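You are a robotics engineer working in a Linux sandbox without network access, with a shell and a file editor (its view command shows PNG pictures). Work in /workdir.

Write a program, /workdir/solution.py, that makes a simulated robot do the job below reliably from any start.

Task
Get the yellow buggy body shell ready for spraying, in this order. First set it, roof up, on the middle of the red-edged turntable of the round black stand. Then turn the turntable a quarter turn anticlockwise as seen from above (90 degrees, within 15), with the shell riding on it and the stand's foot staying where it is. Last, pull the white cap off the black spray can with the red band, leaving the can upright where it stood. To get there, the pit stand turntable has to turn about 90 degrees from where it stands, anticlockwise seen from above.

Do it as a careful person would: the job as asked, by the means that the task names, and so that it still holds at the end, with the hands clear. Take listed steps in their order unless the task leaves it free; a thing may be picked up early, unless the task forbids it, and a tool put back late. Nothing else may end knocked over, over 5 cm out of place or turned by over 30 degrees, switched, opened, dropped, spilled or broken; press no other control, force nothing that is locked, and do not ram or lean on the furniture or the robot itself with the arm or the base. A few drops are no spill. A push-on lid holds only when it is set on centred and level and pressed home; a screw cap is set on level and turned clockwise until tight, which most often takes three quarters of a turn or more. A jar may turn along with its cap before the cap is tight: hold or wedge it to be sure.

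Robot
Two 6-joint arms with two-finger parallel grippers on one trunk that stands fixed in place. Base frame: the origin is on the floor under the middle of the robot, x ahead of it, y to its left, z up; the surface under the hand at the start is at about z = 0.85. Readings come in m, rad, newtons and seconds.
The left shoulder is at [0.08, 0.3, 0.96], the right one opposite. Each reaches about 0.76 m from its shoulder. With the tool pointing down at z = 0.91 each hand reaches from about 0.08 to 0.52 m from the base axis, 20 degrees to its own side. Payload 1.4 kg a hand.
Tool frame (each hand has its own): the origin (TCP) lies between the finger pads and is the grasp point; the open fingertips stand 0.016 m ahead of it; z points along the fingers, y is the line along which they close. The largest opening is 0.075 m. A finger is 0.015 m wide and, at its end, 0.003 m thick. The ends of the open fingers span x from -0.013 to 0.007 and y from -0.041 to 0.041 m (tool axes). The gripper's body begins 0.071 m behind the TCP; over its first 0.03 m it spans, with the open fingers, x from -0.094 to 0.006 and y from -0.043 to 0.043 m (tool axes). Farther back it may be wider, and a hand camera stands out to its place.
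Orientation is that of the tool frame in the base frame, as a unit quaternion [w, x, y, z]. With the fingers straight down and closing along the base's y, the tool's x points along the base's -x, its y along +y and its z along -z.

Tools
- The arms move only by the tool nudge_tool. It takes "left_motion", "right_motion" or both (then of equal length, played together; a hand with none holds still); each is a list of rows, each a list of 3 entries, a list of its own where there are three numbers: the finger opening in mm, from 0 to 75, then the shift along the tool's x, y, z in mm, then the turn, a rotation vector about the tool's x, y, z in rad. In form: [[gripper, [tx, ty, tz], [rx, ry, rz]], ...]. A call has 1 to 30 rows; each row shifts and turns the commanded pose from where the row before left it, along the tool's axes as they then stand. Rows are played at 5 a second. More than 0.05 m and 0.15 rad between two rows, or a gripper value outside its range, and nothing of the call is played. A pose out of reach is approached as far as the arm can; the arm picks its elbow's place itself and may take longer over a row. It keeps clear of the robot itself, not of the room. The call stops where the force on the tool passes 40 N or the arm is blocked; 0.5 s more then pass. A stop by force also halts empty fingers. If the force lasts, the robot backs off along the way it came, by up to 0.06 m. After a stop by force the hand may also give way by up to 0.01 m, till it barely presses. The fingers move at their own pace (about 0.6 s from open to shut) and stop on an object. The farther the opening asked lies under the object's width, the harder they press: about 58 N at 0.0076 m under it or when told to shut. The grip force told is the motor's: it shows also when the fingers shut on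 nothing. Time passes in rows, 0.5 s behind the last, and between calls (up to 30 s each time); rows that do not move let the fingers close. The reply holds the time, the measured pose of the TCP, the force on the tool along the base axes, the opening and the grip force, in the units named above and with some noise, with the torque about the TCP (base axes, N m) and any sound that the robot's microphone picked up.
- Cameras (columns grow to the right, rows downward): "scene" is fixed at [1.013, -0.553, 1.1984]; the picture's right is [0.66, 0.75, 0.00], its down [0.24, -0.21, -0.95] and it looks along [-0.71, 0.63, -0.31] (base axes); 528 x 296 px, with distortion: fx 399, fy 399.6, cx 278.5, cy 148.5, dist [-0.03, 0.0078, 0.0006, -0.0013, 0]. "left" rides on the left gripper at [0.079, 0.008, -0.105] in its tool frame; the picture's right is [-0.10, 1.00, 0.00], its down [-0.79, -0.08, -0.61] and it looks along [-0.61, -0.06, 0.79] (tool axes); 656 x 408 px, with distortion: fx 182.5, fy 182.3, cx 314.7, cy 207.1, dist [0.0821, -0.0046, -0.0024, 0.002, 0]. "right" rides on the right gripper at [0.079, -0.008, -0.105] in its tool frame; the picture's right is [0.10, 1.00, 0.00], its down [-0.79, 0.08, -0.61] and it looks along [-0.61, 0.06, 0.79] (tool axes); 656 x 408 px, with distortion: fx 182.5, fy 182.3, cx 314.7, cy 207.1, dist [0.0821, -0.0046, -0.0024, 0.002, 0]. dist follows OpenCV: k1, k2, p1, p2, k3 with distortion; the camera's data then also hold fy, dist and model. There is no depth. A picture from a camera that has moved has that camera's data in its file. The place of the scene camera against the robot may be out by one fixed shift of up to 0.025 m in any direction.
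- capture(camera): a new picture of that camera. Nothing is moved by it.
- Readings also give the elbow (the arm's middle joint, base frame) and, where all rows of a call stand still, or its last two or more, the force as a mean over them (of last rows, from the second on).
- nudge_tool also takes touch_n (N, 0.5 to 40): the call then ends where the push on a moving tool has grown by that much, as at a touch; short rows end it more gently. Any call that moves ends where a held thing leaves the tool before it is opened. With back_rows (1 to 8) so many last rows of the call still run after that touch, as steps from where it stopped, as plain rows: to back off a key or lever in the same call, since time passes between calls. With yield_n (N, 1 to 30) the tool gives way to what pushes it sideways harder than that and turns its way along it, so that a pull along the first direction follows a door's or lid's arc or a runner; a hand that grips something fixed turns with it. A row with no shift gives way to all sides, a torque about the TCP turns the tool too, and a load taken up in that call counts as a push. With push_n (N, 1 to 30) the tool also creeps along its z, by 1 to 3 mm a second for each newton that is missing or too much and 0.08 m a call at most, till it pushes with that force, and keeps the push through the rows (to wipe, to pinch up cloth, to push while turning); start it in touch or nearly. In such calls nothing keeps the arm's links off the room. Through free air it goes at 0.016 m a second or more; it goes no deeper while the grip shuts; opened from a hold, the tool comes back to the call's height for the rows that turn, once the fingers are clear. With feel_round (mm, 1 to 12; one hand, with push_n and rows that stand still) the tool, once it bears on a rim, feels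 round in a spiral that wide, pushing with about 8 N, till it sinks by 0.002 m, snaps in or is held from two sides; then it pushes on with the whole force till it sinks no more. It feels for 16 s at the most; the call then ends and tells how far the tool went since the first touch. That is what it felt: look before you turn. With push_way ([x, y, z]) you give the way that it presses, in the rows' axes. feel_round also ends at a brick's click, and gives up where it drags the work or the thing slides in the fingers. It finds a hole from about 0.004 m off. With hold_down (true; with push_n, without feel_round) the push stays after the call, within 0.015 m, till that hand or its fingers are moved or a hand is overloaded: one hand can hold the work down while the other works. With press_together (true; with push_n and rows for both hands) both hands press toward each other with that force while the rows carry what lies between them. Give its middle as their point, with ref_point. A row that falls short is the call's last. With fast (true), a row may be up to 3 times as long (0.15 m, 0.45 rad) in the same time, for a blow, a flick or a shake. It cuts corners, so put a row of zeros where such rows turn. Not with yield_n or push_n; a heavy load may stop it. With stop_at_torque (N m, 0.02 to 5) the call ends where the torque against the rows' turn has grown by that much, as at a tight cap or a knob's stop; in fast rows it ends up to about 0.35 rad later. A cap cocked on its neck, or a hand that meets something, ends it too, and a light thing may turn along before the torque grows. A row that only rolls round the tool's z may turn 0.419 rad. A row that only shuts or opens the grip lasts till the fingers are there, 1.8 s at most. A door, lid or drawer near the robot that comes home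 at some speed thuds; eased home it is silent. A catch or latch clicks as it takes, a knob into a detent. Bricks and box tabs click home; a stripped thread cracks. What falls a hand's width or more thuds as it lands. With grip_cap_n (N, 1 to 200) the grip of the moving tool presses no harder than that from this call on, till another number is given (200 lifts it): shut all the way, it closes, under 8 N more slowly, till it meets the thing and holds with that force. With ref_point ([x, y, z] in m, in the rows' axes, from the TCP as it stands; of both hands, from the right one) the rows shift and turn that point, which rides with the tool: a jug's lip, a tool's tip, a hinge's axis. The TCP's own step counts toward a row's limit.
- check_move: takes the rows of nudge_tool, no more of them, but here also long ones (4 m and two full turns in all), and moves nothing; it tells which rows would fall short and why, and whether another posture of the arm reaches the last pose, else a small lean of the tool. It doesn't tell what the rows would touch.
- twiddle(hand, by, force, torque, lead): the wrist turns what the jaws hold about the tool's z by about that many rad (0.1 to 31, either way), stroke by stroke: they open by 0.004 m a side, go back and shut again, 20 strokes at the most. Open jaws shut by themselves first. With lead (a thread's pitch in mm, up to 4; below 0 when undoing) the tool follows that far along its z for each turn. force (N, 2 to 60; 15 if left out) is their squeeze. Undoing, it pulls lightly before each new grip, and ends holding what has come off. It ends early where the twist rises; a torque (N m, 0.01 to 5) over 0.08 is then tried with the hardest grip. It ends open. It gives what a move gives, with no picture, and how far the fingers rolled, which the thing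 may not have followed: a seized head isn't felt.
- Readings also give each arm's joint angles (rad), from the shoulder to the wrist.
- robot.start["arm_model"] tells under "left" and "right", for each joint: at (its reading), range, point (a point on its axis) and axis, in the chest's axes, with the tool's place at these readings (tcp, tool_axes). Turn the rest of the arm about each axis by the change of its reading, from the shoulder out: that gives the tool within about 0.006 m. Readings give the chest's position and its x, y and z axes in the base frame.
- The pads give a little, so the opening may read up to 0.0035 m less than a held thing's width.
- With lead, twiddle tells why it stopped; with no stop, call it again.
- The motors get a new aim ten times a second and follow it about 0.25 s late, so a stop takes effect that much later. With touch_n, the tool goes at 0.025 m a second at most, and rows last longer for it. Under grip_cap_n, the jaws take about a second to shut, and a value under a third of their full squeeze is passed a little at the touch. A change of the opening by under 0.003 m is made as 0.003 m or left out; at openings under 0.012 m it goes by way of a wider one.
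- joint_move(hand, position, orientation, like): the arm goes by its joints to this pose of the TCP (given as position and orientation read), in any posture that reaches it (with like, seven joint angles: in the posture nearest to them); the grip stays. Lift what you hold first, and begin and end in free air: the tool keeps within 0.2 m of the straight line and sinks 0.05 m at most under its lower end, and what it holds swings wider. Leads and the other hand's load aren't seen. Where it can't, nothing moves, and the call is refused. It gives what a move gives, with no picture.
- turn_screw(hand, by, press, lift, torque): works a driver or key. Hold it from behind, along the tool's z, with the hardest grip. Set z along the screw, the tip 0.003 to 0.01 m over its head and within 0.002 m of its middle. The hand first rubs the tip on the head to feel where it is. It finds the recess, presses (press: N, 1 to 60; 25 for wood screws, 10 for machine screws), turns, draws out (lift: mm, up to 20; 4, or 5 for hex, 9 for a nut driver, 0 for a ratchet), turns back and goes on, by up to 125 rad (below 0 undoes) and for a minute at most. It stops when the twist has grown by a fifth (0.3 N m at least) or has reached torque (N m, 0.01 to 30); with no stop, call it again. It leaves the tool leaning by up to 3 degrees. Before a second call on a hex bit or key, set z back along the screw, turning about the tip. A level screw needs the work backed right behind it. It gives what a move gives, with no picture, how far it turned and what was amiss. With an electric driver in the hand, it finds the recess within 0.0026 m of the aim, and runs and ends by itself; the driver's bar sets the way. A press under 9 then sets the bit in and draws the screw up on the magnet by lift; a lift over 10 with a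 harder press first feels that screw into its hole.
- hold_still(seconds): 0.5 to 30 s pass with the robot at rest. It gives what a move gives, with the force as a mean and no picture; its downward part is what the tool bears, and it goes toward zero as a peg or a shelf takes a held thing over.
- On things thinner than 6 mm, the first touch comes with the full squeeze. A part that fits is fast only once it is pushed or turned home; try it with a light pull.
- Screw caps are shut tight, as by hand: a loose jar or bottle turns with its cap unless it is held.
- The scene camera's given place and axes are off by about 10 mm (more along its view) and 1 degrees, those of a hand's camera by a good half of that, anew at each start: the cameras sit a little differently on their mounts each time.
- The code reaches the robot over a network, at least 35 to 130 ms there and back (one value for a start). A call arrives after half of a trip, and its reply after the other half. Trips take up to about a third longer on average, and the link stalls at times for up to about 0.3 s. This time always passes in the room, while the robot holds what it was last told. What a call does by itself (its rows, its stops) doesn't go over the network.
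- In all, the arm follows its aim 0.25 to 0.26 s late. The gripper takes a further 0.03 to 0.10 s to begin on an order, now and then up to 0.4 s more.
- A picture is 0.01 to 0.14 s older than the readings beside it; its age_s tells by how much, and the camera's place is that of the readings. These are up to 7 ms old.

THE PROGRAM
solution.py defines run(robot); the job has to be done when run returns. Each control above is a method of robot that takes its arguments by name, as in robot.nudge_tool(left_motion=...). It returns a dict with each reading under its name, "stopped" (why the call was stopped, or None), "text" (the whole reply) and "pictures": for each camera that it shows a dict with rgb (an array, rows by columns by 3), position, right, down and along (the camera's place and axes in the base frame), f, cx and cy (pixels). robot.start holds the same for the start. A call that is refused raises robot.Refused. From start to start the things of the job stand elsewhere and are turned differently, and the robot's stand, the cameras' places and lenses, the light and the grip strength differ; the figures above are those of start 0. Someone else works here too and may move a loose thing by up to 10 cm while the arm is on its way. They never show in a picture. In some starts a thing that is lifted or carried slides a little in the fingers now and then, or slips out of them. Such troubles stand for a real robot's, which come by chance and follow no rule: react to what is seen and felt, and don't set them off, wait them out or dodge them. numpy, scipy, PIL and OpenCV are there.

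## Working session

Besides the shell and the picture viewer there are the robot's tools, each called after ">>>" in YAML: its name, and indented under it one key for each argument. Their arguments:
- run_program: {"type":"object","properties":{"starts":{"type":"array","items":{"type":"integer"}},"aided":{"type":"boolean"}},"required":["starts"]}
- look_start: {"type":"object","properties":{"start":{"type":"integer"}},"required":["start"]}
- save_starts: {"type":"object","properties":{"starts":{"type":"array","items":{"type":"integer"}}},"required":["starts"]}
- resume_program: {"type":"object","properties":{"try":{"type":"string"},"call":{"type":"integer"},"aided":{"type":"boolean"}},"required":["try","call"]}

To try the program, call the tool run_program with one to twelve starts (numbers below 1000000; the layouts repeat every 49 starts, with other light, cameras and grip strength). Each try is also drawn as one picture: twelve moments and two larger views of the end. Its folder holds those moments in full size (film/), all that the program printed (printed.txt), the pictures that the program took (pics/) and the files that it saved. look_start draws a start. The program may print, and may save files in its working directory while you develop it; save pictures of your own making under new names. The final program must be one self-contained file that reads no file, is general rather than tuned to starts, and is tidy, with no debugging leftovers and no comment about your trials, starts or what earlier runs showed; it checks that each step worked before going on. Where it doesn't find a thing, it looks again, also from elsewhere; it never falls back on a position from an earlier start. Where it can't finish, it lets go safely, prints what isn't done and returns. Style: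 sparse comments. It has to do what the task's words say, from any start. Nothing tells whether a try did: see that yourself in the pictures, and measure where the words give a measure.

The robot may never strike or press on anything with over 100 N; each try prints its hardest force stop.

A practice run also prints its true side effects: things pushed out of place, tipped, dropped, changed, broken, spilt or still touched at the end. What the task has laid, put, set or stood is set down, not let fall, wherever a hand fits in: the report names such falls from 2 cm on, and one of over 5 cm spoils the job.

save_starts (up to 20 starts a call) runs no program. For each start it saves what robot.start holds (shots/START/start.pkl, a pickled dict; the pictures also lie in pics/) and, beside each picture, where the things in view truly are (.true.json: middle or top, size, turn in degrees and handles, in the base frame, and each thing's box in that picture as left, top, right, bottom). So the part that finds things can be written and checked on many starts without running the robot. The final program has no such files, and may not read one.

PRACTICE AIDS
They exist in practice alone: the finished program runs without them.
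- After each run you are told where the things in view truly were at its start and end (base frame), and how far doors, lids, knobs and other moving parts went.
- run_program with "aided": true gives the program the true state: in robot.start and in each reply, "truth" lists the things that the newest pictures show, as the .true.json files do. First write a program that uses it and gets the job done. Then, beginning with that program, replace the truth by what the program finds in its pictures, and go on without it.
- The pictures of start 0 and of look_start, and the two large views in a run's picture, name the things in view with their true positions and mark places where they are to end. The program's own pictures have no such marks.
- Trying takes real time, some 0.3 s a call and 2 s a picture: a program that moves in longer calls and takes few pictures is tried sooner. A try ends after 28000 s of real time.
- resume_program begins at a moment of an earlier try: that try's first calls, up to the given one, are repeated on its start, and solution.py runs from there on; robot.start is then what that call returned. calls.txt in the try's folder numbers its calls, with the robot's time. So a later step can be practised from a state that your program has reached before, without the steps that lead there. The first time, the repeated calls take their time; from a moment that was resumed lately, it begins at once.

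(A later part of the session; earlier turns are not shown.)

>>> run_program:
  starts: [9,18,11,14,21,19]
  aided: true

```text
start 9: the program ran to its end; ended at 379 s after 200 calls; force stops 0; side effects: none; picture: runs/024_start9/film.png
truly, at the start (base frame, m): buggy body shell middle [0.542, -0.242, 0.872], turned -170.0 degrees; pit stand top top [0.52, -0.05, 0.902], turned -90.0 degrees; pit stand turntable middle [0.52, -0.05, 0.897], turned to -0.0 degrees (shut 0.0, open 360.0); red spray paint can middle [0.437, 0.255, 0.939], turned -28.0 degrees; lid middle [0.437, 0.255, 1.023], turned -28.0 degrees; kitchen scale tare button middle [0.654, 0.185, 0.869], slid to -0.0 (shut 0.0, open 0.002); kitchen scale middle [0.74, 0.24, 0.859], turned -90.0 degrees; pit stand middle [0.52, -0.05, 0.871], turned -90.0 degrees; ribbed front wheel middle [0.688, -0.352, 0.877], turned -3.0 degrees; front suspension arm middle [0.686, -0.386, 0.875], turned to -0.1 degrees (shut -2.0, open 11.0); pliers middle [0.638, 0.008, 0.858], turned -84.0 degrees; front suspension arm middle [0.688, -0.463, 0.875], turned to -0.1 degrees (shut -2.0, open 11.0); steering knuckle middle [0.69, -0.49, 0.877], turned to -0.0 degrees (shut -25.0, open 25.0); tie rod middle [0.705, -0.468, 0.877], slid to -0.0 (shut -0.007, open 0.007); servo tester switch middle [0.722, -0.161, 0.868], slid to 0.0 (shut 0.0, open 0.008); ribbed front wheel middle [0.69, -0.5, 0.877], turned 0.0 degrees
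truly, at the end (base frame, m): buggy body shell middle [0.525, -0.055, 0.924], turned 50.0 degrees; pit stand top top [0.52, -0.05, 0.902], turned 0.0 degrees; pit stand turntable middle [0.52, -0.05, 0.897], turned to 90.3 degrees (shut 0.0, open 360.0); red spray paint can middle [0.437, 0.255, 0.939], turned -28.0 degrees; lid middle [0.437, 0.255, 1.023], turned -28.0 degrees; kitchen scale tare button middle [0.654, 0.185, 0.869], slid to -0.0 (shut 0.0, open 0.002); ribbed front wheel middle [0.688, -0.352, 0.877], turned -3.0 degrees; front suspension arm middle [0.686, -0.386, 0.875], turned to -0.1 degrees (shut -2.0, open 11.0); pit stand middle [0.52, -0.05, 0.871], turned -90.0 degrees
truly, parts that move: pit stand turntable turns from 0 (shut) to 360 (open) degrees: -0 at the start, -0 to 90.3 on the way, 90.3 at the end; kitchen scale tare button slides from 0 (shut) to 2 (open) mm: -0 at the start, -0 to -0 on the way, -0 at the end; front suspension arm turns from -2 (shut) to 11 (open) degrees: -0.1 at the start, -0.1 to -0.1 on the way, -0.1 at the end; front suspension arm turns from -2 (shut) to 11 (open) degrees: -0.1 at the start, -0.1 to -0.1 on the way, -0.1 at the end; steering knuckle turns from -25 (shut) to 25 (open) degrees: -0 at the start, -0 to -0 on the way, -0 at the end; tie rod slides from -7 (shut) to 7 (open) mm: -0 at the start, -0 to -0 on the way, -0 at the end; servo tester switch slides from 0 (shut) to 8 (open) mm: 0 at the start, 0 to 0 on the way, 0 at the end; servo tester knob turns from -70 (shut) to 70 (open) degrees: -0 at the start, -0 to -0 on the way, -0 at the end
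TROUBLE the shell is not seen in the hand
TROUBLE the fingers missed the cabin
TROUBLE the can could not be measured
TROUBLE the left arm finds no free way
TROUBLE the left arm finds no free way
TROUBLE the left arm finds no free way
Not finished (the left arm finds no free way): the cap is not off the can; the can is not seen upright at its place; the shell is not seen in place at the end

start 18: the program ran to its end; ended at 224 s after 117 calls; force stops 0; side effects: none; picture: runs/024_start18/film.png
truly, at the start (base frame, m): buggy body shell middle [0.63, -0.175, 0.872], turned 50.0 degrees; pit stand top top [0.62, 0.1, 0.902], turned -90.0 degrees; pit stand turntable middle [0.62, 0.1, 0.897], turned to -0.0 degrees (shut 0.0, open 360.0); red spray paint can middle [0.501, 0.294, 0.939], turned 144.0 degrees; lid middle [0.501, 0.294, 1.023], turned 144.0 degrees; pit stand middle [0.62, 0.1, 0.871], turned -90.0 degrees; front suspension arm middle [0.788, -0.313, 0.875], turned to -0.1 degrees (shut -2.0, open 11.0); front suspension arm middle [0.786, -0.236, 0.875], turned to -0.1 degrees (shut -2.0, open 11.0); steering knuckle middle [0.79, -0.34, 0.877], turned to -0.0 degrees (shut -25.0, open 25.0); ribbed front wheel middle [0.79, -0.35, 0.877], turned 0.0 degrees; ribbed front wheel middle [0.788, -0.202, 0.877], turned -3.0 degrees; tie rod middle [0.805, -0.318, 0.877], slid to -0.0 (shut -0.007, open 0.007); steering bellcrank middle [0.815, -0.284, 0.872], turned to -0.0 degrees (shut -25.0, open 25.0); steering bellcrank middle [0.814, -0.264, 0.872], turned to -0.0 degrees (shut -25.0, open 25.0); drag link middle [0.828, -0.292, 0.879], slid to -0.0 (shut -0.006, open 0.006); servo horn middle [0.839, -0.285,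 0.873], turned to -0.0 degrees (shut -30.0, open 30.0)
truly, at the end (base frame, m): buggy body shell middle [0.603, 0.073, 0.917], turned 127.0 degrees; pit stand top top [0.62, 0.1, 0.902], turned -90.0 degrees; pit stand turntable middle [0.62, 0.1, 0.897], turned to -0.4 degrees (shut 0.0, open 360.0); red spray paint can middle [0.501, 0.294, 0.939], turned 144.0 degrees; lid middle [0.501, 0.294, 1.023], turned 144.0 degrees
truly, parts that move: pit stand turntable turns from 0 (shut) to 360 (open) degrees: -0 at the start, -0.5 to -0 on the way, -0.4 at the end; front suspension arm turns from -2 (shut) to 11 (open) degrees: -0.1 at the start, -0.1 to -0.1 on the way, -0.1 at the end; front suspension arm turns from -2 (shut) to 11 (open) degrees: -0.1 at the start, -0.1 to -0.1 on the way, -0.1 at the end; steering knuckle turns from -25 (shut) to 25 (open) degrees: -0 at the start, -0 to -0 on the way, -0 at the end; tie rod slides from -7 (shut) to 7 (open) mm: -0 at the start, -0 to -0 on the way, -0 at the end; steering bellcrank turns from -25 (shut) to 25 (open) degrees: -0 at the start, -0 to -0 on the way, -0 at the end; steering bellcrank turns from -25 (shut) to 25 (open) degrees: -0 at the start, -0 to -0 on the way, -0 at the end; drag link slides from -6 (shut) to 6 (open) mm: -0 at the start, -0 to -0 on the way, -0 at the end
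TROUBLE the shell is not seen in the hand
TROUBLE the stand could not be measured
TROUBLE the stand could not be measured
TROUBLE the stand could not be measured
Not finished (the stand could not be measured): the shell is not set on the turntable; the turntable is not turned; the cap is not off the can; the can is not seen upright at its place; the shell is not seen in place at the end

start 11: the program ran to its end; ended at 261 s after 170 calls; force stops 0; side effects: none; picture: runs/024_start11/film.png
truly, at the start (base frame, m): buggy body shell middle [0.537, -0.189, 0.872], turned -92.0 degrees; pit stand top top [0.57, 0.0, 0.902], turned -90.0 degrees; pit stand turntable middle [0.57, 0.0, 0.897], turned to -0.0 degrees (shut 0.0, open 360.0); red spray paint can middle [0.602, 0.213, 0.939], turned 132.0 degrees; lid middle [0.602, 0.213, 1.023], turned 132.0 degrees; kitchen scale tare button middle [0.704, 0.235, 0.869], slid to -0.0 (shut 0.0, open 0.002); ribbed front wheel middle [0.738, -0.302, 0.877], turned -3.0 degrees; front suspension arm middle [0.736, -0.336, 0.875], turned to -0.1 degrees (shut -2.0, open 11.0); pit stand middle [0.57, 0.0, 0.871], turned -90.0 degrees; tie rod middle [0.752, -0.331, 0.877], slid to -0.0 (shut -0.007, open 0.007); steering rack middle [0.752, -0.374, 0.87], slid to -0.0 (shut -0.007, open 0.007); pliers middle [0.688, 0.058, 0.858], turned -84.0 degrees; steering bellcrank middle [0.764, -0.364, 0.872], turned to -0.0 degrees (shut -25.0, open 25.0); ribbed front wheel middle [0.74, -0.45, 0.877], turned 0.0 degrees; kitchen scale middle [0.79, 0.29, 0.859], turned -90.0 degrees; servo lead middle [0.813, -0.334, 0.872]
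truly, at the end (base frame, m): buggy body shell middle [0.575, -0.005, 0.924], turned 50.0 degrees; pit stand top top [0.57, 0.0, 0.902], turned 0.0 degrees; pit stand turntable middle [0.57, 0.0, 0.897], turned to 89.6 degrees (shut 0.0, open 360.0); red spray paint can middle [0.596, 0.206, 0.939], turned 130.0 degrees; lid middle [0.468, 0.148, 0.876], turned 107.0 degrees
truly, parts that move: pit stand turntable turns from 0 (shut) to 360 (open) degrees: -0 at the start, -0.2 to 89.6 on the way, 89.6 at the end; kitchen scale tare button slides from 0 (shut) to 2 (open) mm: -0 at the start, -0 to -0 on the way, -0 at the end; front suspension arm turns from -2 (shut) to 11 (open) degrees: -0.1 at the start, -0.1 to -0.1 on the way, -0.1 at the end; tie rod slides from -7 (shut) to 7 (open) mm: -0 at the start, -0 to -0 on the way, -0 at the end; steering rack slides from -7 (shut) to 7 (open) mm: -0 at the start, -0 to -0 on the way, -0 at the end; steering bellcrank turns from -25 (shut) to 25 (open) degrees: -0 at the start, -0 to -0 on the way, -0 at the end; servo tester switch slides from 0 (shut) to 8 (open) mm: 0 at the start, 0 to 0 on the way, 0 at the end; servo tester knob turns from -70 (shut) to 70 (open) degrees: -0 at the start, -0 to -0 on the way, -0 at the end

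start 14: the program ran to its end; ended at 272 s after 171 calls; force stops 0; side effects: none; picture: runs/024_start14/film.png
truly, at the start (base frame, m): buggy body shell middle [0.671, -0.292, 0.872], turned -175.0 degrees; pit stand top top [0.62, -0.05, 0.902], turned -90.0 degrees; pit stand turntable middle [0.62, -0.05, 0.897], turned to -0.0 degrees (shut 0.0, open 360.0); red spray paint can middle [0.501, 0.116, 0.939], turned 171.0 degrees; lid middle [0.501, 0.116, 1.023], turned 171.0 degrees; pit stand middle [0.62, -0.05, 0.871], turned -90.0 degrees; kitchen scale tare button middle [0.754, 0.185, 0.869], slid to -0.0 (shut 0.0, open 0.002); ribbed front wheel middle [0.788, -0.352, 0.877], turned -3.0 degrees; front suspension arm middle [0.786, -0.386, 0.875], turned to -0.1 degrees (shut -2.0, open 11.0); tie rod middle [0.802, -0.381, 0.877], slid to -0.0 (shut -0.007, open 0.007); front suspension arm middle [0.788, -0.463, 0.875], turned to -0.1 degrees (shut -2.0, open 11.0); steering rack middle [0.802, -0.424, 0.87], slid to -0.0 (shut -0.007, open 0.007); steering bellcrank middle [0.814, -0.414, 0.872], turned to -0.0 degrees (shut -25.0, open 25.0); steering knuckle middle [0.79, -0.49, 0.877], turned to -0.0 degrees (shut -25.0, open 25.0); pliers middle [0.738, 0.008, 0.858], turned -84.0 degrees; steering bellcrank middle [0.815, -0.434, 0.872], turned to -0.0 degrees (shut -25.0, open 25.0)
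truly, at the end (base frame, m): buggy body shell middle [0.627, -0.05, 0.924], turned 51.0 degrees; pit stand top top [0.62, -0.05, 0.902], turned 2.0 degrees; pit stand turntable middle [0.62, -0.05, 0.897], turned to 91.6 degrees (shut 0.0, open 360.0); red spray paint can middle [0.501, 0.116, 0.939], turned 171.0 degrees; lid middle [0.541, -0.178, 0.876], turned 114.0 degrees
truly, parts that move: pit stand turntable turns from 0 (shut) to 360 (open) degrees: -0 at the start, -2.1 to 91.6 on the way, 91.6 at the end; kitchen scale tare button slides from 0 (shut) to 2 (open) mm: -0 at the start, -0 to -0 on the way, -0 at the end; front suspension arm turns from -2 (shut) to 11 (open) degrees: -0.1 at the start, -0.1 to -0.1 on the way, -0.1 at the end; tie rod slides from -7 (shut) to 7 (open) mm: -0 at the start, -0 to -0 on the way, -0 at the end; front suspension arm turns from -2 (shut) to 11 (open) degrees: -0.1 at the start, -0.1 to -0.1 on the way, -0.1 at the end; steering rack slides from -7 (shut) to 7 (open) mm: -0 at the start, -0 to -0 on the way, -0 at the end; steering bellcrank turns from -25 (shut) to 25 (open) degrees: -0 at the start, -0 to -0 on the way, -0 at the end; steering knuckle turns from -25 (shut) to 25 (open) degrees: -0 at the start, -0 to -0 on the way, -0 at the end

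start 21: the program ran to its end; ended at 241 s after 136 calls; force stops 0; side effects: none; picture: runs/024_start21/film.png
truly, at the start (base frame, m): buggy body shell middle [0.55, -0.249, 0.872], turned 177.0 degrees; pit stand top top [0.57, -0.05, 0.902], turned -90.0 degrees; pit stand turntable middle [0.57, -0.05, 0.897], turned to -0.0 degrees (shut 0.0, open 360.0); red spray paint can middle [0.499, 0.082, 0.939], turned 7.0 degrees; lid middle [0.499, 0.082, 1.023], turned 7.0 degrees; pit stand middle [0.57, -0.05, 0.871], turned -90.0 degrees; kitchen scale tare button middle [0.704, 0.185, 0.869], slid to -0.0 (shut 0.0, open 0.002); ribbed front wheel middle [0.738, -0.352, 0.877], turned -3.0 degrees; front suspension arm middle [0.736, -0.386, 0.875], turned to -0.1 degrees (shut -2.0, open 11.0); ribbed front wheel middle [0.74, -0.5, 0.877], turned 0.0 degrees; servo tester switch middle [0.772, -0.161, 0.868], slid to 0.0 (shut 0.0, open 0.008); kitchen scale middle [0.79, 0.24, 0.859], turned -90.0 degrees; pliers middle [0.688, 0.008, 0.858], turned -84.0 degrees; servo tester knob middle [0.789, -0.165, 0.872], turned to -0.0 degrees (shut -70.0, open 70.0); servo tester middle [0.79, -0.165, 0.86], turned -90.0 degrees
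truly, at the end (base frame, m): buggy body shell middle [0.58, -0.056, 0.924], turned 62.0 degrees; pit stand top top [0.57, -0.05, 0.902], turned 6.0 degrees; pit stand turntable middle [0.57, -0.05, 0.897], turned to 96.4 degrees (shut 0.0, open 360.0); red spray paint can middle [0.499, 0.082, 0.939], turned 7.0 degrees; lid middle [0.484, -0.174, 0.876], turned -37.0 degrees
truly, parts that move: pit stand turntable turns from 0 (shut) to 360 (open) degrees: -0 at the start, -0 to 96.4 on the way, 96.4 at the end; kitchen scale tare button slides from 0 (shut) to 2 (open) mm: -0 at the start, -0 to -0 on the way, -0 at the end; front suspension arm turns from -2 (shut) to 11 (open) degrees: -0.1 at the start, -0.1 to -0.1 on the way, -0.1 at the end; servo tester switch slides from 0 (shut) to 8 (open) mm: 0 at the start, 0 to 0 on the way, 0 at the end; servo tester knob turns from -70 (shut) to 70 (open) degrees: -0 at the start, -0 to -0 on the way, -0 at the end; front suspension arm turns from -2 (shut) to 11 (open) degrees: -0.1 at the start, -0.1 to -0.1 on the way, -0.1 at the end; tie rod slides from -7 (shut) to 7 (open) mm: -0 at the start, -0 to -0 on the way, -0 at the end; front suspension arm turns from -2 (shut) to 11 (open) degrees: -0.1 at the start, -0.1 to -0.1 on the way, -0.1 at the end

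start 19: the program ran to its end; ended at 281 s after 185 calls; force stops 0; side effects: none; picture: runs/024_start19/film.png
truly, at the start (base frame, m): buggy body shell middle [0.542, -0.251, 0.872], turned -95.0 degrees; pit stand top top [0.57, -0.05, 0.902], turned -90.0 degrees; pit stand turntable middle [0.57, -0.05, 0.897], turned to -0.0 degrees (shut 0.0, open 360.0); red spray paint can middle [0.591, 0.084, 0.939], turned -131.0 degrees; pit stand middle [0.57, -0.05, 0.871], turned -90.0 degrees; lid middle [0.591, 0.084, 1.023], turned -131.0 degrees; kitchen scale tare button middle [0.704, 0.185, 0.869], slid to -0.0 (shut 0.0, open 0.002); ribbed front wheel middle [0.738, -0.352, 0.877], turned -3.0 degrees; front suspension arm middle [0.738, -0.463, 0.875], turned to -0.1 degrees (shut -2.0, open 11.0); steering knuckle middle [0.74, -0.49, 0.877], turned to -0.0 degrees (shut -25.0, open 25.0); tie rod middle [0.755, -0.468, 0.877], slid to -0.0 (shut -0.007, open 0.007); ribbed front wheel middle [0.74, -0.5, 0.877], turned 0.0 degrees; kitchen scale middle [0.79, 0.24, 0.859], turned -90.0 degrees; pliers middle [0.688, 0.008, 0.858], turned -84.0 degrees; servo tester switch middle [0.772, -0.161, 0.868], slid to 0.0 (shut 0.0, open 0.008); servo tester knob middle [0.789, -0.165, 0.872], turned to -0.0 degrees (shut -70.0, open 70.0)
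truly, at the end (base frame, m): buggy body shell middle [0.58, -0.056, 0.924], turned 49.0 degrees; pit stand top top [0.57, -0.05, 0.902], turned 0.0 degrees; pit stand turntable middle [0.57, -0.05, 0.897], turned to 89.9 degrees (shut 0.0, open 360.0); red spray paint can middle [0.584, 0.08, 0.939], turned -133.0 degrees; lid middle [0.482, 0.109, 0.876], turned -151.0 degrees
truly, parts that move: pit stand turntable turns from 0 (shut) to 360 (open) degrees: -0 at the start, -0 to 89.9 on the way, 89.9 at the end; kitchen scale tare button slides from 0 (shut) to 2 (open) mm: -0 at the start, -0 to -0 on the way, -0 at the end; front suspension arm turns from -2 (shut) to 11 (open) degrees: -0.1 at the start, -0.1 to -0.1 on the way, -0.1 at the end; steering knuckle turns from -25 (shut) to 25 (open) degrees: -0 at the start, -0 to -0 on the way, -0 at the end; tie rod slides from -7 (shut) to 7 (open) mm: -0 at the start, -0 to -0 on the way, -0 at the end; servo tester switch slides from 0 (shut) to 8 (open) mm: 0 at the start, 0 to 0 on the way, 0 at the end; servo tester knob turns from -70 (shut) to 70 (open) degrees: -0 at the start, -0 to -0 on the way, -0 at the end; front suspension arm turns from -2 (shut) to 11 (open) degrees: -0.1 at the start, -0.1 to -0.1 on the way, -0.1 at the end
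```

```bash
cd /workdir; cat dev/lg.sh; wc -l dev/*.py | tail -n 100 | grep -E "kin|cam|weave|edges|hand|body|things.py|arm.py|bench|plan.py|dbg|job.py"; cat dev/job.py
```

```text
#!/bin/bash
# short view of logs
for d in /workdir/runs/$1*; do echo "== $(basename $d)"; grep -E "${2:-TROUBLE|watch|^plan|OFFSET|REST|SHIFT|dragged|^pull|Trace|Error}" $d/log.txt | cut -c1-${3:-170}; done
   144 dev/arm.py
    97 dev/bench.py
    34 dev/body.py
    56 dev/cam.py
    51 dev/dbg.py
    40 dev/edges.py
    60 dev/hand.py
   598 dev/job.py
   124 dev/kin.py
   307 dev/plan.py
    21 dev/t_kin.py
   388 dev/things.py
    68 dev/weave.py
COAST, CABIN_WIDTH = np.radians(4), 0.044
SHELL_GRIP, DRAG_GRIP, CAN_GRIP, CAP_GRIP, CAN_WEIGHT = 14, 9, 40, 25, 3.0
LOOKOUTS = [(0.3, 0.25), (0.42, 0.0), (0.42, 0.55), (0.3, -0.3), (0.47, 0.85)]


class Job:
    def __init__(self, robot):
        latest = dict(robot.start)
        self.robot, self.bench = robot, Bench()
        self.left, self.right = Arm(robot, "left", latest), Arm(robot, "right", latest)
        self.left.other, self.right.other = self.right, self.left
        self.things = self.bench.things
        self.agreeing = [self.right]
        self.loads = {}
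        self.start_yaw = self.can_home = None
        self.cap_off = False

    # Moving and looking

    def check(self, stopped):
        if stopped:
            raise Failed(f"a move was stopped: {stopped}")

    def travel(self, arm, goal):
        load = self.loads.get(arm.side)
        path = route(self.bench, arm, goal, load and load[:2])
        self.check(arm.go(*path, step=0.03, turn=0.12))

    def lookout(self, arm, reach, inward):
        """A pose above everything on the bench, from which the hand's camera looks over it."""
        heading = inward * -np.sign(arm.kin.base[1])
        return aim(arm.kin.base * [1, 1, 0] + reach * rotz(heading)[:, 0] + UP * (TABLE + 0.26), 0.65, heading)

    def park(self, arm):
        self.travel(arm, self.lookout(arm, 0.27, -0.2))

    def look(self, arm, calibrate=False):
        sight = arm.look(calibrate)
        self.bench.note(sight, keep=arm in self.agreeing)
        say('look', arm.side, 'lev', sight.levelled, 'err', np.degrees(rotvec(arm.turn_error)).round(1), (arm.shift_error * 1000).round(1))
        return sight

    def on_stand(self):
        return "shell" in self.things and self.things["shell"][2, 3] > TABLE + PAD_Z / 2

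    def spot(self, sight, name):
        """Finds a thing in a picture and notes its pose."""
        if name == "shell":
            T = self.spot_shell(sight)
        else:
            T = find_can(sight, not self.cap_off) if name == "can" else find_stand(sight)
        dbg_spot(self, name, T)
        if T is not None:
            self.things[name] = lying([*T[:2, 3], yaw(T)], T[2, 3] if name == "shell" else TABLE)
            self.bench.eyes[name] = sight.pose[:3, 3]
        return T is not None

    def spot_shell(self, sight):
        levels = [TABLE + PAD_Z, TABLE][::1 if self.on_stand() else -1]
        for z in levels:
            S = find_shell(sight, z)
            if S is not None and (z == TABLE or "stand" in self.things and across(S, self.things["stand"]) < 0.07):
                return lying([*S[:2, 3], yaw(S)], z)
        return None

    def search(self, name):
        """Looks over the bench from one high place after another until the thing is seen."""
        for place, arm in product(LOOKOUTS, [self.right, self.left][::-1 if name == "can" else 1]):
            self.travel(arm, self.lookout(arm, *place))
            found = self.spot(self.look(arm, calibrate=True), name)
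            if place != LOOKOUTS[0]:
                self.park(arm)
            if found:
                return
        raise Failed(f"the {name} was not found")

    def locate(self, arm, name, heading=None, tilt=0.7, beside=(), busy=(), **coming):
        """Measures a thing from near by, with those beside it in view; gives the picture that did it."""
        tried = []
        for _ in range(8):
            if name not in self.things or len(tried) == 3:
                self.search(name)
                tried = []
            before = self.things[name]
            views = vantages(self.bench.changed(**coming), arm, (name, *beside), heading, tilt, busy)
            views = views or vantages(self.bench, arm, [name], heading, tilt, busy)
            views = [V for V in views if all(apart(V, U)[0] > 0.07 for U in tried)]
            if not views:
                break
            self.travel(arm, views[0])
            sight = self.look(arm, calibrate=True)
            if not self.spot(sight, name) or not sight.levelled:
                tried.append(views[0])
            elif across(before, self.things[name]) < 0.04 and sight.shows(sight.project(outline(name, self.things[name])[:, :3])).mean() > 0.9:
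                return sight
        raise Failed(f"the {name} could not be measured")

    def align_left(self, name, *args, **options):
        """Measures a thing with the left hand, and makes that hand's places agree with the right one's there."""
        arm, T = self.left, self.things[name]
        sight = self.locate(arm, name, *args, **options)
        shift = (T - self.things[name])[:3, 3]
        if np.linalg.norm(shift) > 0.04:
            raise Failed(f"the {name} is no longer where it was seen")
        arm.shift_error += shift
        sight.pose, self.things[name], self.agreeing = shifted(sight.pose, shift), T, [self.right, arm]
        self.bench.note(sight)

    def look_round(self, arm, name, plan):
        """Gives the first plan that comes up while the hand looks at the mat round a thing from one side after another."""
        found, outward = plan(), arm.outward(self.things[name][:3, 3])
        for side in (0, -0.7, 0.7):
            if found is None:
                for V in vantages(self.bench, arm, [name], outward + side, 0.3)[:1]:
                    self.travel(arm, raised(V, 0.04) if arm.room(raised(V, 0.04)) > 0.05 else V)
                    self.look(arm)
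                    found = plan()
        return found

    def survey(self):
        for arm in (self.left, self.right):
            # The can is not seen yet and may stand just behind the hand, so the hand swings outward before it draws back.
            side, shoulder, T = np.sign(arm.kin.base[1]), frame(p=arm.kin.base), raised(arm.pose(), 0.035)
            swing = side * max(0.3 - side * arm.outward(T[:3, 3]), 0)
            A, B = (shoulder @ frame(rotz(a)) @ inv(shoulder) @ T for a in (swing / 5, swing))
            self.check(arm.go(A, B, step=0.015))
            self.check(arm.go(*leg(arm, B, self.lookout(arm, 0.25, -side * arm.outward(B[:3, 3]))), step=0.03, turn=0.12))
        for arm, names in ((self.left, ["can"]), (self.right, ["can", "stand", "shell"])):
            self.travel(arm, self.lookout(arm, *LOOKOUTS[0]))
            sight = self.look(arm, calibrate=True)
            for name in names:
                self.spot(sight, name)
        self.park(self.left)
        for name in names:
            if name not in self.things:
                self.search(name)

    # The shell

    def can_is_near(self):
        return across(self.things["can"], self.things["stand"]) < 0.21

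    def measure_stand(self):
        near = self.can_is_near()
        sight = self.locate(self.right, "stand", beside=["can"] * int(near))
        if not self.spot(sight, "can") and near:
            self.locate(self.right, "can", tilt=0.9)
        self.start_yaw = yaw(self.things["stand"])

    def measure_load(self, arm):
        """Measures the shell and, if it lies on the turntable, the stand in what the shell leaves bare of it."""
        before = self.things["shell"] if self.on_stand() else None
        sight = self.locate(arm, "shell", beside=["stand"] * int(self.on_stand()))
        if not self.on_stand():
            return False
        S, P = self.things["shell"], self.things["stand"]
        if before is not None:
            P = P @ frame(rotz(yaw(S) - yaw(before)))
        sight.cover(HULL + WING, S)
        F, counts = fit_stand(sight, P, spans=(8, 6, 4, 3))
        dbg_spot(self, 'stand', F)
        say('counts', counts.tolist(), 'dyaw', np.degrees(wrap(yaw(F) - yaw(P))).round(1))
        if counts[1, 0] >= 6:
            turned = counts[0, 0] >= 6 and abs(wrap(yaw(F) - yaw(P))) > 0.08
            P = lying([*F[:2, 3], yaw(F if turned else P)], TABLE)
        self.things["stand"] = P
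        self.spot(sight, "can")
        say('OFFSET', (1000 * (inv(self.things["shell"]) @ self.things["stand"])[:2, 3]).round(1))
        dbg_offset(self)
        return True

    def off_middle(self):
        return across(self.things["shell"] @ frame(p=[-0.004, 0, 0]), self.things["stand"])

    def set_shell(self):
        bench, right, left = self.bench, self.right, self.left
        for _ in range(7):
            if not self.on_stand():
                self.measure_stand()
            if self.measure_load(right) and self.off_middle() < 0.009:
                return
            plan = plan_shell(bench, right, left)
            if plan is None:
                dbg_dump(self)
                free = self.look_round(right, "shell", lambda: plan_shell(bench.changed(can=None), right, left))
                if free is None:
                    break
                plan = free if free[1] else plan_shell(bench, right, left)
                if plan is None:
                    H, D = free[0]
                    self.clear_can(D, QUARTER, right.balls(D @ H, OPEN))
                    continue
            carry, drag = plan
            say('plan', carry and (np.degrees([tilt_of(carry[0]), yaw(carry[1])]).round()), drag and 'drag')
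            if carry:
                self.carry_shell(*carry)
            else:
                self.drag_shell(drag)
        raise Failed("the shell could not be set on the middle of the turntable")

    def pinch_shell(self, G, force):
        """Comes down on the cabin and shuts the hand; gives how far the shell lay from where it was thought to be."""
        arm, S = self.right, self.things["shell"]
        self.travel(arm, raised(G, HOVER))
        F, share = track_shell(self.look(arm), S)
        dbg_spot(self, 'shell', F)
        say('pregrasp share', round(share, 2), 'shift', (1000 * (inv(S) @ F)[:3, 3]).round(1), np.degrees(yaw(inv(S) @ F)).round(1))
        if share < 0.4 or across(F, S) > 0.015 or abs(yaw(inv(S) @ F)) > 0.15:
            raise Failed("the shell is no longer where it was seen")
        self.things["shell"] = lying([*F[:2, 3], yaw(F)], S[2, 3])
        G = self.things["shell"] @ inv(S) @ G
        arm.settle(raised(G, HOVER * 0.8), within=0.002, tries=2)
        self.check(arm.push_on(raised(G, 0.006), step=0.008))
        for again in (True, False):
            arm.settle(G)
            width = arm.fingers(0, rest=6, grip_cap_n=force)
            st(arm, 'pinched')
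            if width > CABIN_WIDTH - 0.003 or not again:
                break
            # The cabin narrows toward its roof, where the fingers slide off.
            G = raised(arm.pose(), -min(CABIN_WIDTH - width, 0.006))
            arm.fingers(60)
        if not 0.03 < width < 0.06:
            raise Failed("the fingers missed the cabin")

        # The fingers bring the cabin into line with them.
        H = inv(self.things["shell"]) @ arm.pose()
        askew = heading_of(H) - np.pi * round(heading_of(H) / np.pi)
        self.things["shell"] = self.things["shell"] @ lying([*H[:2, 3], askew], 0) @ frame(p=[-H[0, 3], 0, 0])
        self.loads["right"] = ("shell", inv(arm.pose()) @ self.things["shell"], None)

    def release_shell(self):
        arm = self.right
        S = arm.pose() @ self.loads.pop("right")[1]
        self.things["shell"] = lying([*S[:2, 3], yaw(S)], TABLE + PAD_Z * (S[2, 3] > TABLE + PAD_Z / 2))
        arm.fingers(75)
        self.check(arm.push_on(arm.reaching(raised(arm.pose(), HOVER)), step=0.01))

    def drag_shell(self, path):
        arm = self.right
        self.pinch_shell(path[0], DRAG_GRIP)
        rise = min(arm.pose()[2, 3] - path[0][2, 3], 0)
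        stopped = arm.push_on(*(raised(T, rise - 0.008) for T in path), step=0.008, turn=0.05)
        if not stopped:
            arm.settle(raised(path[-1], rise), within=0.003, tries=2)
        st(arm, 'dragged')
        self.release_shell()

    def carry_shell(self, H, D):
        arm, G = self.right, self.things["shell"] @ H
        name, other = ("shell", "stand") if self.on_stand() else ("stand", "shell")
        busy = [arm.balls(raised(T, up), OPEN) for T, up in product((G, D @ H), (0, 0.07))]
        self.align_left(name, heading_of(D @ H) - QUARTER, beside=[other], busy=busy, shell=raised(D, 0.015))
        self.pinch_shell(G, SHELL_GRIP)
        G, held = arm.pose(), self.loads["right"][1]
        self.loads["right"] = ("shell", held, G)
        top = raised(G, TABLE + PAD_Z + 0.025 - self.things["shell"][2, 3])
        inward = -rotz(arm.outward(G[:3, 3]))[:, 0]
        top = next((T for T in (shifted(top, d * inward) for d in (0, 0.015, 0.03, 0.05)) if arm.room(T) > 0.02), top)
        self.check(arm.push_on(raised(G, 0.02), top, step=0.012))
        self.travel(arm, arm.reaching(raised(D @ inv(held), 0.025)))
        self.look(arm)
        G = self.line_up(D)
        arm.settle(arm.reaching(raised(G, 0.007)), within=0.001)
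        say('above', (1000 * (arm.pose() - G)[:3, 3]).round(1))
        G = arm.reaching(raised(G, -0.002))
        self.check(arm.push_on(G, step=0.003))
        arm.settle(G, within=0.002, tries=1)
        say('down2', (1000 * (arm.pose() - G)[:3, 3]).round(1))
        self.release_shell()
        self.park(self.left)

    def line_up(self, D):
        """Brings the held shell over its place D while the left hand watches from the side; gives the pose that sets it down."""
        arm, P = self.right, self.things["stand"]
        _, held, home = self.loads["right"]
        for _ in range(3):
            arm.settle(arm.reaching(raised(D @ inv(held), 0.015)), tries=2)
            sight, S = self.look(self.left), arm.pose() @ held
            sight.cover(hand_parts(arm.opening()), arm.pose())
            F, share = track_shell(sight, S, sigma=(0.01, 0.01, 0.003, 0.05, 0.05, 0.05))
            sight.cover(HULL + WING, F)
            Q, counts = fit_stand(sight, P)
            dbg_watch(self, S, F, Q, share, counts)
            if arm.opening() < 0.025 or share < 0.35:
                raise Failed("the shell is not seen in the hand")
            if counts[:, 0].sum() < max(10, 0.4 * counts[:, 1].sum()):
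                raise Failed("the stand is no longer where it was seen")
            # Seen from the side, the place along the shell is surer than that across it.
            miss = (F - S - Q + P)[:3, 3] @ D[:3, :3]
            miss *= abs(miss) > [0.004, 0.012, np.inf]
            if not miss.any():
                break
            held = held @ frame(p=miss)
            self.loads["right"] = ("shell", held, home)
        return D @ inv(held)

    # The turntable

    def turn_left(self):
        return QUARTER - wrap(yaw(self.things["stand"]) - self.start_yaw)

    def turn_plate(self):
        bench, right, left = self.bench, self.right, self.left
        for _ in range(6):
            rest = self.turn_left()
            say('REST', np.degrees(rest).round(1))
            if np.radians(-11) < rest < np.radians(8):
                return
            angle = rest - np.sign(rest) * COAST
            plan = lambda arm: plan_push(bench, arm, self.things["stand"], self.things["shell"], angle)
            free = bench.things_gap(sweep(self.things["shell"], self.things["stand"], angle), shell=None, stand=None) > 0.001
            (cost, path), (other_cost, _) = plan(right), plan(left)
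            say('costs', cost, other_cost, free)
            if not free or min(cost, other_cost) == np.inf:
                dbg_dump(self)
                self.clear_can(self.things["shell"], angle)
            elif cost < other_cost + 12:
                self.push_plate(right, path)
            else:
                self.park(right)
                self.align_left("shell", beside=["stand"])
                self.push_plate(left, plan(left)[1])
                self.park(left)
            if not self.measure_load(right):
                raise Failed("the shell came off the turntable")
        if abs(self.turn_left()) > np.radians(12):
            raise Failed(f"the turntable is {np.degrees(self.turn_left()):.0f} degrees short of its quarter turn")

    def push_plate(self, arm, path):
        if path is None:
            raise Failed(f"the {arm.side} hand finds no way to turn the turntable")
        say('push', arm.side, np.degrees([tilt_of(path[0])] + [heading_of(T) for T in path]).round())
        self.travel(arm, raised(path[0], HOVER + 0.01) if arm.room(raised(path[0], HOVER + 0.01)) > 0 else raised(path[0], HOVER))
        self.look(arm)
        arm.fingers(0, grip_cap_n=200)
        arm.settle(raised(path[0], 0.03), within=0.002, tries=2)
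        self.check(arm.push_on(raised(path[0], 0.004), step=0.008))
        arm.settle(path[0], tries=2)
        for T in path[1:-1]:
            self.check(arm.push_on(T, step=0.004, turn=0.06))
            arm.settle(T, tries=1)
            dbg_push(self, arm, T)
        S, P = self.things["shell"], self.things["stand"]
        turn = frame(rotz(wrap(np.arctan2(*(path[-2] - P)[1::-1, 3]) - np.arctan2(*(path[1] - P)[1::-1, 3]))))
        self.things["shell"], self.things["stand"] = P @ turn @ inv(P) @ S, P @ turn
        self.check(arm.push_on(path[-1], step=0.005))
        arm.settle(path[-1], within=0.003, tries=1)
        self.check(arm.push_on(raised(path[-1], HOVER), step=0.01))
        self.travel(arm, raised(backed(path[-1], 0.07), 0.05))
        arm.fingers(75)

    # The can

    def face_can(self, arm, H):
        """Brings the open hand before the can, to where it sees it between its fingers; gives the hold's pose."""
        C = self.things["can"]
        self.travel(arm, backed(C @ H, STANDOFF))
        for _ in range(3):
            arm.settle(backed(C @ H, STANDOFF), within=0.002, tries=2)
            F = track_can(self.look(arm), C, not self.cap_off)
            if F is None or across(F, self.things["can"]) > 0.025:
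                raise Failed("the can is no longer where it was seen")
            before, C = C, frame(p=apply(F, UP * H[2, 3]) * [1, 1, 0] + UP * TABLE)
            dbg_spot(self, 'can', C)
            say('track', (1000 * (C - before)[:2, 3]).round(1), 'lean', np.degrees(F[:2, 2]).round(1))
            if across(C, before) < 0.004:
                break
        return C @ H

    def take(self, arm, G, force):
        arm.settle(backed(G, 0.05), within=0.002, tries=2)
        for distance in (0.03, 0.012, 0):
            self.check(arm.push_on(backed(G, distance), step=0.006))
        arm.settle(G, tries=2)
        width = arm.fingers(0, rest=4, grip_cap_n=force)
        st(arm, 'took')
        if not 0.058 < width < 0.071:
            raise Failed("the fingers missed the can")

    def take_can(self, H):
        arm = self.left
        G = self.face_can(arm, H)
        self.take(arm, G, CAN_GRIP)
        arm.shift_error[:2] += (self.things["can"] @ H - G)[:2, 3]
        self.loads["left"] = ("can", inv(arm.pose()) @ self.things["can"], None)

    def move_can(self, M):
        """Lifts the held can a little and stands it at M."""
        arm, G = self.left, self.left.pose()
        goal = shifted(G, (M - self.things["can"])[:3, 3])
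        self.check(arm.send([arm.kin.bearing(arm.as_read(raised(G, 0.012)), UP * CAN_WEIGHT)], step=0.006))
        arm.settle(raised(G, 0.012), within=0.003, tries=3)
        st(arm, 'can up')
        dbg_can(self)
        self.check(arm.push_on(raised(goal, 0.012), step=0.006))
        arm.settle(raised(goal, 0.008), within=0.002, tries=2)
        st(arm, 'can over')
        dbg_can(self)
        self.things["can"] = M
        self.check(arm.go(goal, step=0.004))
        arm.settle(raised(goal, -0.001), tries=2)
        st(arm, 'can down')
        dbg_can(self)

    def withdraw(self, arm):
        """Opens the hand and draws it straight back from the can."""
        self.loads.pop(arm.side, None)
        arm.fingers(75)
        G = arm.pose()
        for distance in (0.02, 0.045, STANDOFF):
            self.check(arm.push_on(backed(G, distance), step=0.008))
        dbg_can(self)

    def locate_can_left(self):
        self.align_left("can", self.left.outward(self.things["can"][:3, 3]) - 0.9, 0.9)

    def shift_can(self, *wishes):
        """Stands the can at the nearest free place that meets a wish, the first one if it can be met."""
        bench, arm, C = self.bench, self.left, self.things["can"]
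        self.park(self.right)
        self.locate_can_left()
        places = lambda: (M for meets in wishes for M in can_shifts(bench, C) if meets(M) and can_holds(bench, arm, C, M))
        M = self.look_round(arm, "can", lambda: next(places(), None))
        if M is None:
            dbg_dump(self)
            raise Failed("the can is in the way or out of reach, and there is no other place for it")
        say('SHIFT', (M - C)[:2, 3])
        self.carry_can(M)
        self.park(arm)
        self.locate(self.right, "can", tilt=0.9)

    def carry_can(self, M):
        arm, C = self.left, self.things["can"]
        holds = can_holds(self.bench, arm, C, M)
        if not holds:
            raise Failed("the left hand cannot take the can")
        self.take_can(min(holds, key=lambda t: abs(wrap(heading_of(t[1]) - arm.outward(C[:3, 3]) + 0.6)) - 20 * t[0])[1])
        if self.can_home is None:
            self.can_home = C
        self.move_can(M)
        self.withdraw(arm)

    def clear_can(self, D, angle, *more):
        """Stands the can out of the way of the shell at D, as it turns by this angle, and of the hand that turns it."""
        bench = self.bench
        needed = turning_room(bench.changed(can=None), self.right, self.left, D, angle)
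        gap = lambda M: bench.things_gap(np.vstack([needed, *more]), can=M, shell=None, stand=None)
        if needed is None or gap(self.things["can"]) > 0.015:
            raise Failed("the hands find no way to turn the turntable")
        self.locate(self.right, "can", tilt=0.9)
        self.shift_can(lambda M: gap(M) > 0.025, lambda M: gap(M) > 0.016)

    def pull_cap(self):
        bench, left, right = self.bench, self.left, self.right
        if self.cap_off:
            return
        self.locate(right, "can", right.outward(self.things["can"][:3, 3]) + 0.3, 0.9)
        plan = lambda C, *steepest: plan_uncap(bench, left, right, C, self.things["can"] if self.can_home is None else self.can_home, *steepest)
        if plan(self.things["can"]) is None:
            self.shift_can(lambda M: plan(M, 1.3), lambda M: plan(M, 1.4), plan)
        holds = plan(self.things["can"])
        if holds is None:
            dbg_dump(self)
            raise Failed("the hands cannot both reach the can")
        self.locate_can_left()
        say('holds', np.degrees([heading_of(holds[0]), heading_of(holds[1]), tilt_of(holds[1])]).round())
        H = self.face_can(right, holds[1])
        self.take_can(holds[0])
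        self.take(right, H, CAP_GRIP)
        H = right.pose()
        self.pop_cap()
        self.loads["right"] = ("cap", inv(H) @ frame(p=[*H[:2, 3], TABLE + CAP_Z[0]]), None)
        self.check(right.go(raised(H, 0.05), backed(raised(H, 0.05), STANDOFF), step=0.012))
        st(right, 'cap up')
        self.put_cap()
        if self.can_home is not None:
            self.move_can(self.can_home)
        self.withdraw(left)

    def pop_cap(self):
        """The left hand bears the can down while the right one pulls the cap and rocks it."""
        left, right = self.left, self.right
        L, R, rest = left.reading(), right.reading(), left.command
        axis = rotz(heading_of(R))[:, 0]
        for force in (5, 10, 13):
            self.check(left.send([left.kin.bearing(L, -UP * force)], step=0.01, rest=2))
        st(left, 'press')
        for force, rock in ((5, 0), (5, 0.08), (5, -0.08), (7, 0.14), (7, -0.14), (9, 0.2), (9, -0.2)):
            B = right.kin.bearing(R, UP * force)
            stopped = right.send([frame(rot(axis * rock) @ B[:3, :3], B[:3, 3])], step=0.01, turn=0.04, rest=2)
            st(right, f'pull {force} {rock} {"pop" in right.latest["text"]}')
            self.cap_off = bool(right.reading()[2, 3] - R[2, 3] > 0.015 + left.reading()[2, 3] - L[2, 3] and right.opening() > 0.05)
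            if stopped or self.cap_off:
                break
        if not self.cap_off:
            right.send([R], step=0.01)
        left.send([rest], step=0.01)
        dbg_can(self)
        if not self.cap_off:
            raise Failed("the cap did not come off")

    def put_cap(self):
        """Sets the cap down rim first; where the hand has to lean less than it did, the cap swings level in a light grip."""
        arm = self.right
        H = inv(self.loads["right"][1])
        T = plan_cap_place(self.bench, arm, H[2, 3])
        ahead = rotz(heading_of(T))[:, 0]
        rim = T[:3, 3] + CAN_RADIUS * ahead - UP * H[2, 3]
        arc = [frame(T[:3, :3], rim + rot(a * np.cross(UP, ahead)) @ (T[:3, 3] - rim)) for a in np.linspace(tilt_of(H) - tilt_of(T), 0, 4)]
        self.travel(arm, raised(arc[0], 0.035))
        self.look(arm)
        dbg_can(self)
        arm.settle(raised(arc[0], 0.015), within=0.003, tries=2)
        self.check(arm.push_on(raised(arc[0], 0.002), step=0.005))
        arm.fingers(0, grip_cap_n=4)
        arm.push_on(*arc[1:], step=0.003)
        arm.settle(raised(T, -0.002), tries=2)
        st(arm, 'cap down')
        dbg_can(self)
        self.loads.pop("right")
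        self.things["cap"] = raised(frame(p=T[:3, 3]), -H[2, 3])
        arm.fingers(75)
        self.check(arm.push_on(raised(arm.pose(), 0.06), step=0.01))
        dbg_can(self)

    def restore_can(self):
        """Sees that the can stands upright where it stood, and stands it there if it does not."""
        for _ in range(3):
            self.locate(self.left, "can", self.left.outward(self.things["can"][:3, 3]) - 0.9, 0.9)
            if self.can_home is None or across(self.things["can"], self.can_home) < 0.015:
                return self.park(self.left)
            self.park(self.right)
            self.carry_can(self.can_home)
        raise Failed("the can is not back at its place")

    # The whole

    def review(self):
        if not self.measure_load(self.right) or self.off_middle() > 0.02 or abs(self.turn_left()) > np.radians(14):
            self.set_shell()
            self.turn_plate()

    def let_go(self):
        """Sets down what the hands hold and draws them back."""
        for arm in (self.right, self.left):
            name, held, home = self.loads.get(arm.side, (None,) * 3)
            holding = arm.opening() > 0.025
            if name == "cap" and holding:
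                self.put_cap()
            elif name == "shell" and holding:
                if home is not None:
                    self.travel(arm, raised(home, 0.025))
                    arm.settle(raised(home, 0.007), tries=3)
                    arm.settle(home, tries=2)
                self.release_shell()
            elif name == "can":
                C = arm.pose() @ held
                self.things["can"] = frame(p=[*C[:2, 3], TABLE])
                if holding:
                    arm.go(raised(arm.pose(), TABLE - C[2, 3]), step=0.004)
                self.withdraw(arm)
            elif "can" in self.things and across(arm.pose(), self.things["can"]) < 0.05:
                self.withdraw(arm)
            else:
                self.loads.pop(arm.side, None)
                arm.fingers(75)

    def attempt(self, step, tries=4):
        for left in reversed(range(tries)):
            try:
                return step()
            except Failed as trouble:
                say('TROUBLE', trouble)
                print('TROUBLE', trouble)
                dbg_dump(self)
                self.let_go()
                if not left:
                    raise


def run(robot):
    job = Job(robot)
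    steps = [("the bench is not surveyed", job.survey), ("the shell is not set on the turntable", job.set_shell),
             ("the turntable is not turned", job.turn_plate), ("the cap is not off the can", job.pull_cap),
             ("the can is not seen upright at its place", job.restore_can), ("the shell is not seen in place at the end", job.review)]
    try:
        while steps:
            say('=====', steps[0][0], job.right.latest['time_s'])
            job.attempt(steps[0][1])
            steps.pop(0)
    except (Failed, robot.Refused) as trouble:
        print(f"Not finished ({trouble}): " + "; ".join(text for text, _ in steps))
    for arm in (job.left, job.right):
        try:
            job.park(arm)
        except (Failed, robot.Refused) as trouble:
            print(f"The {arm.side} hand is not drawn back: {trouble}")
```

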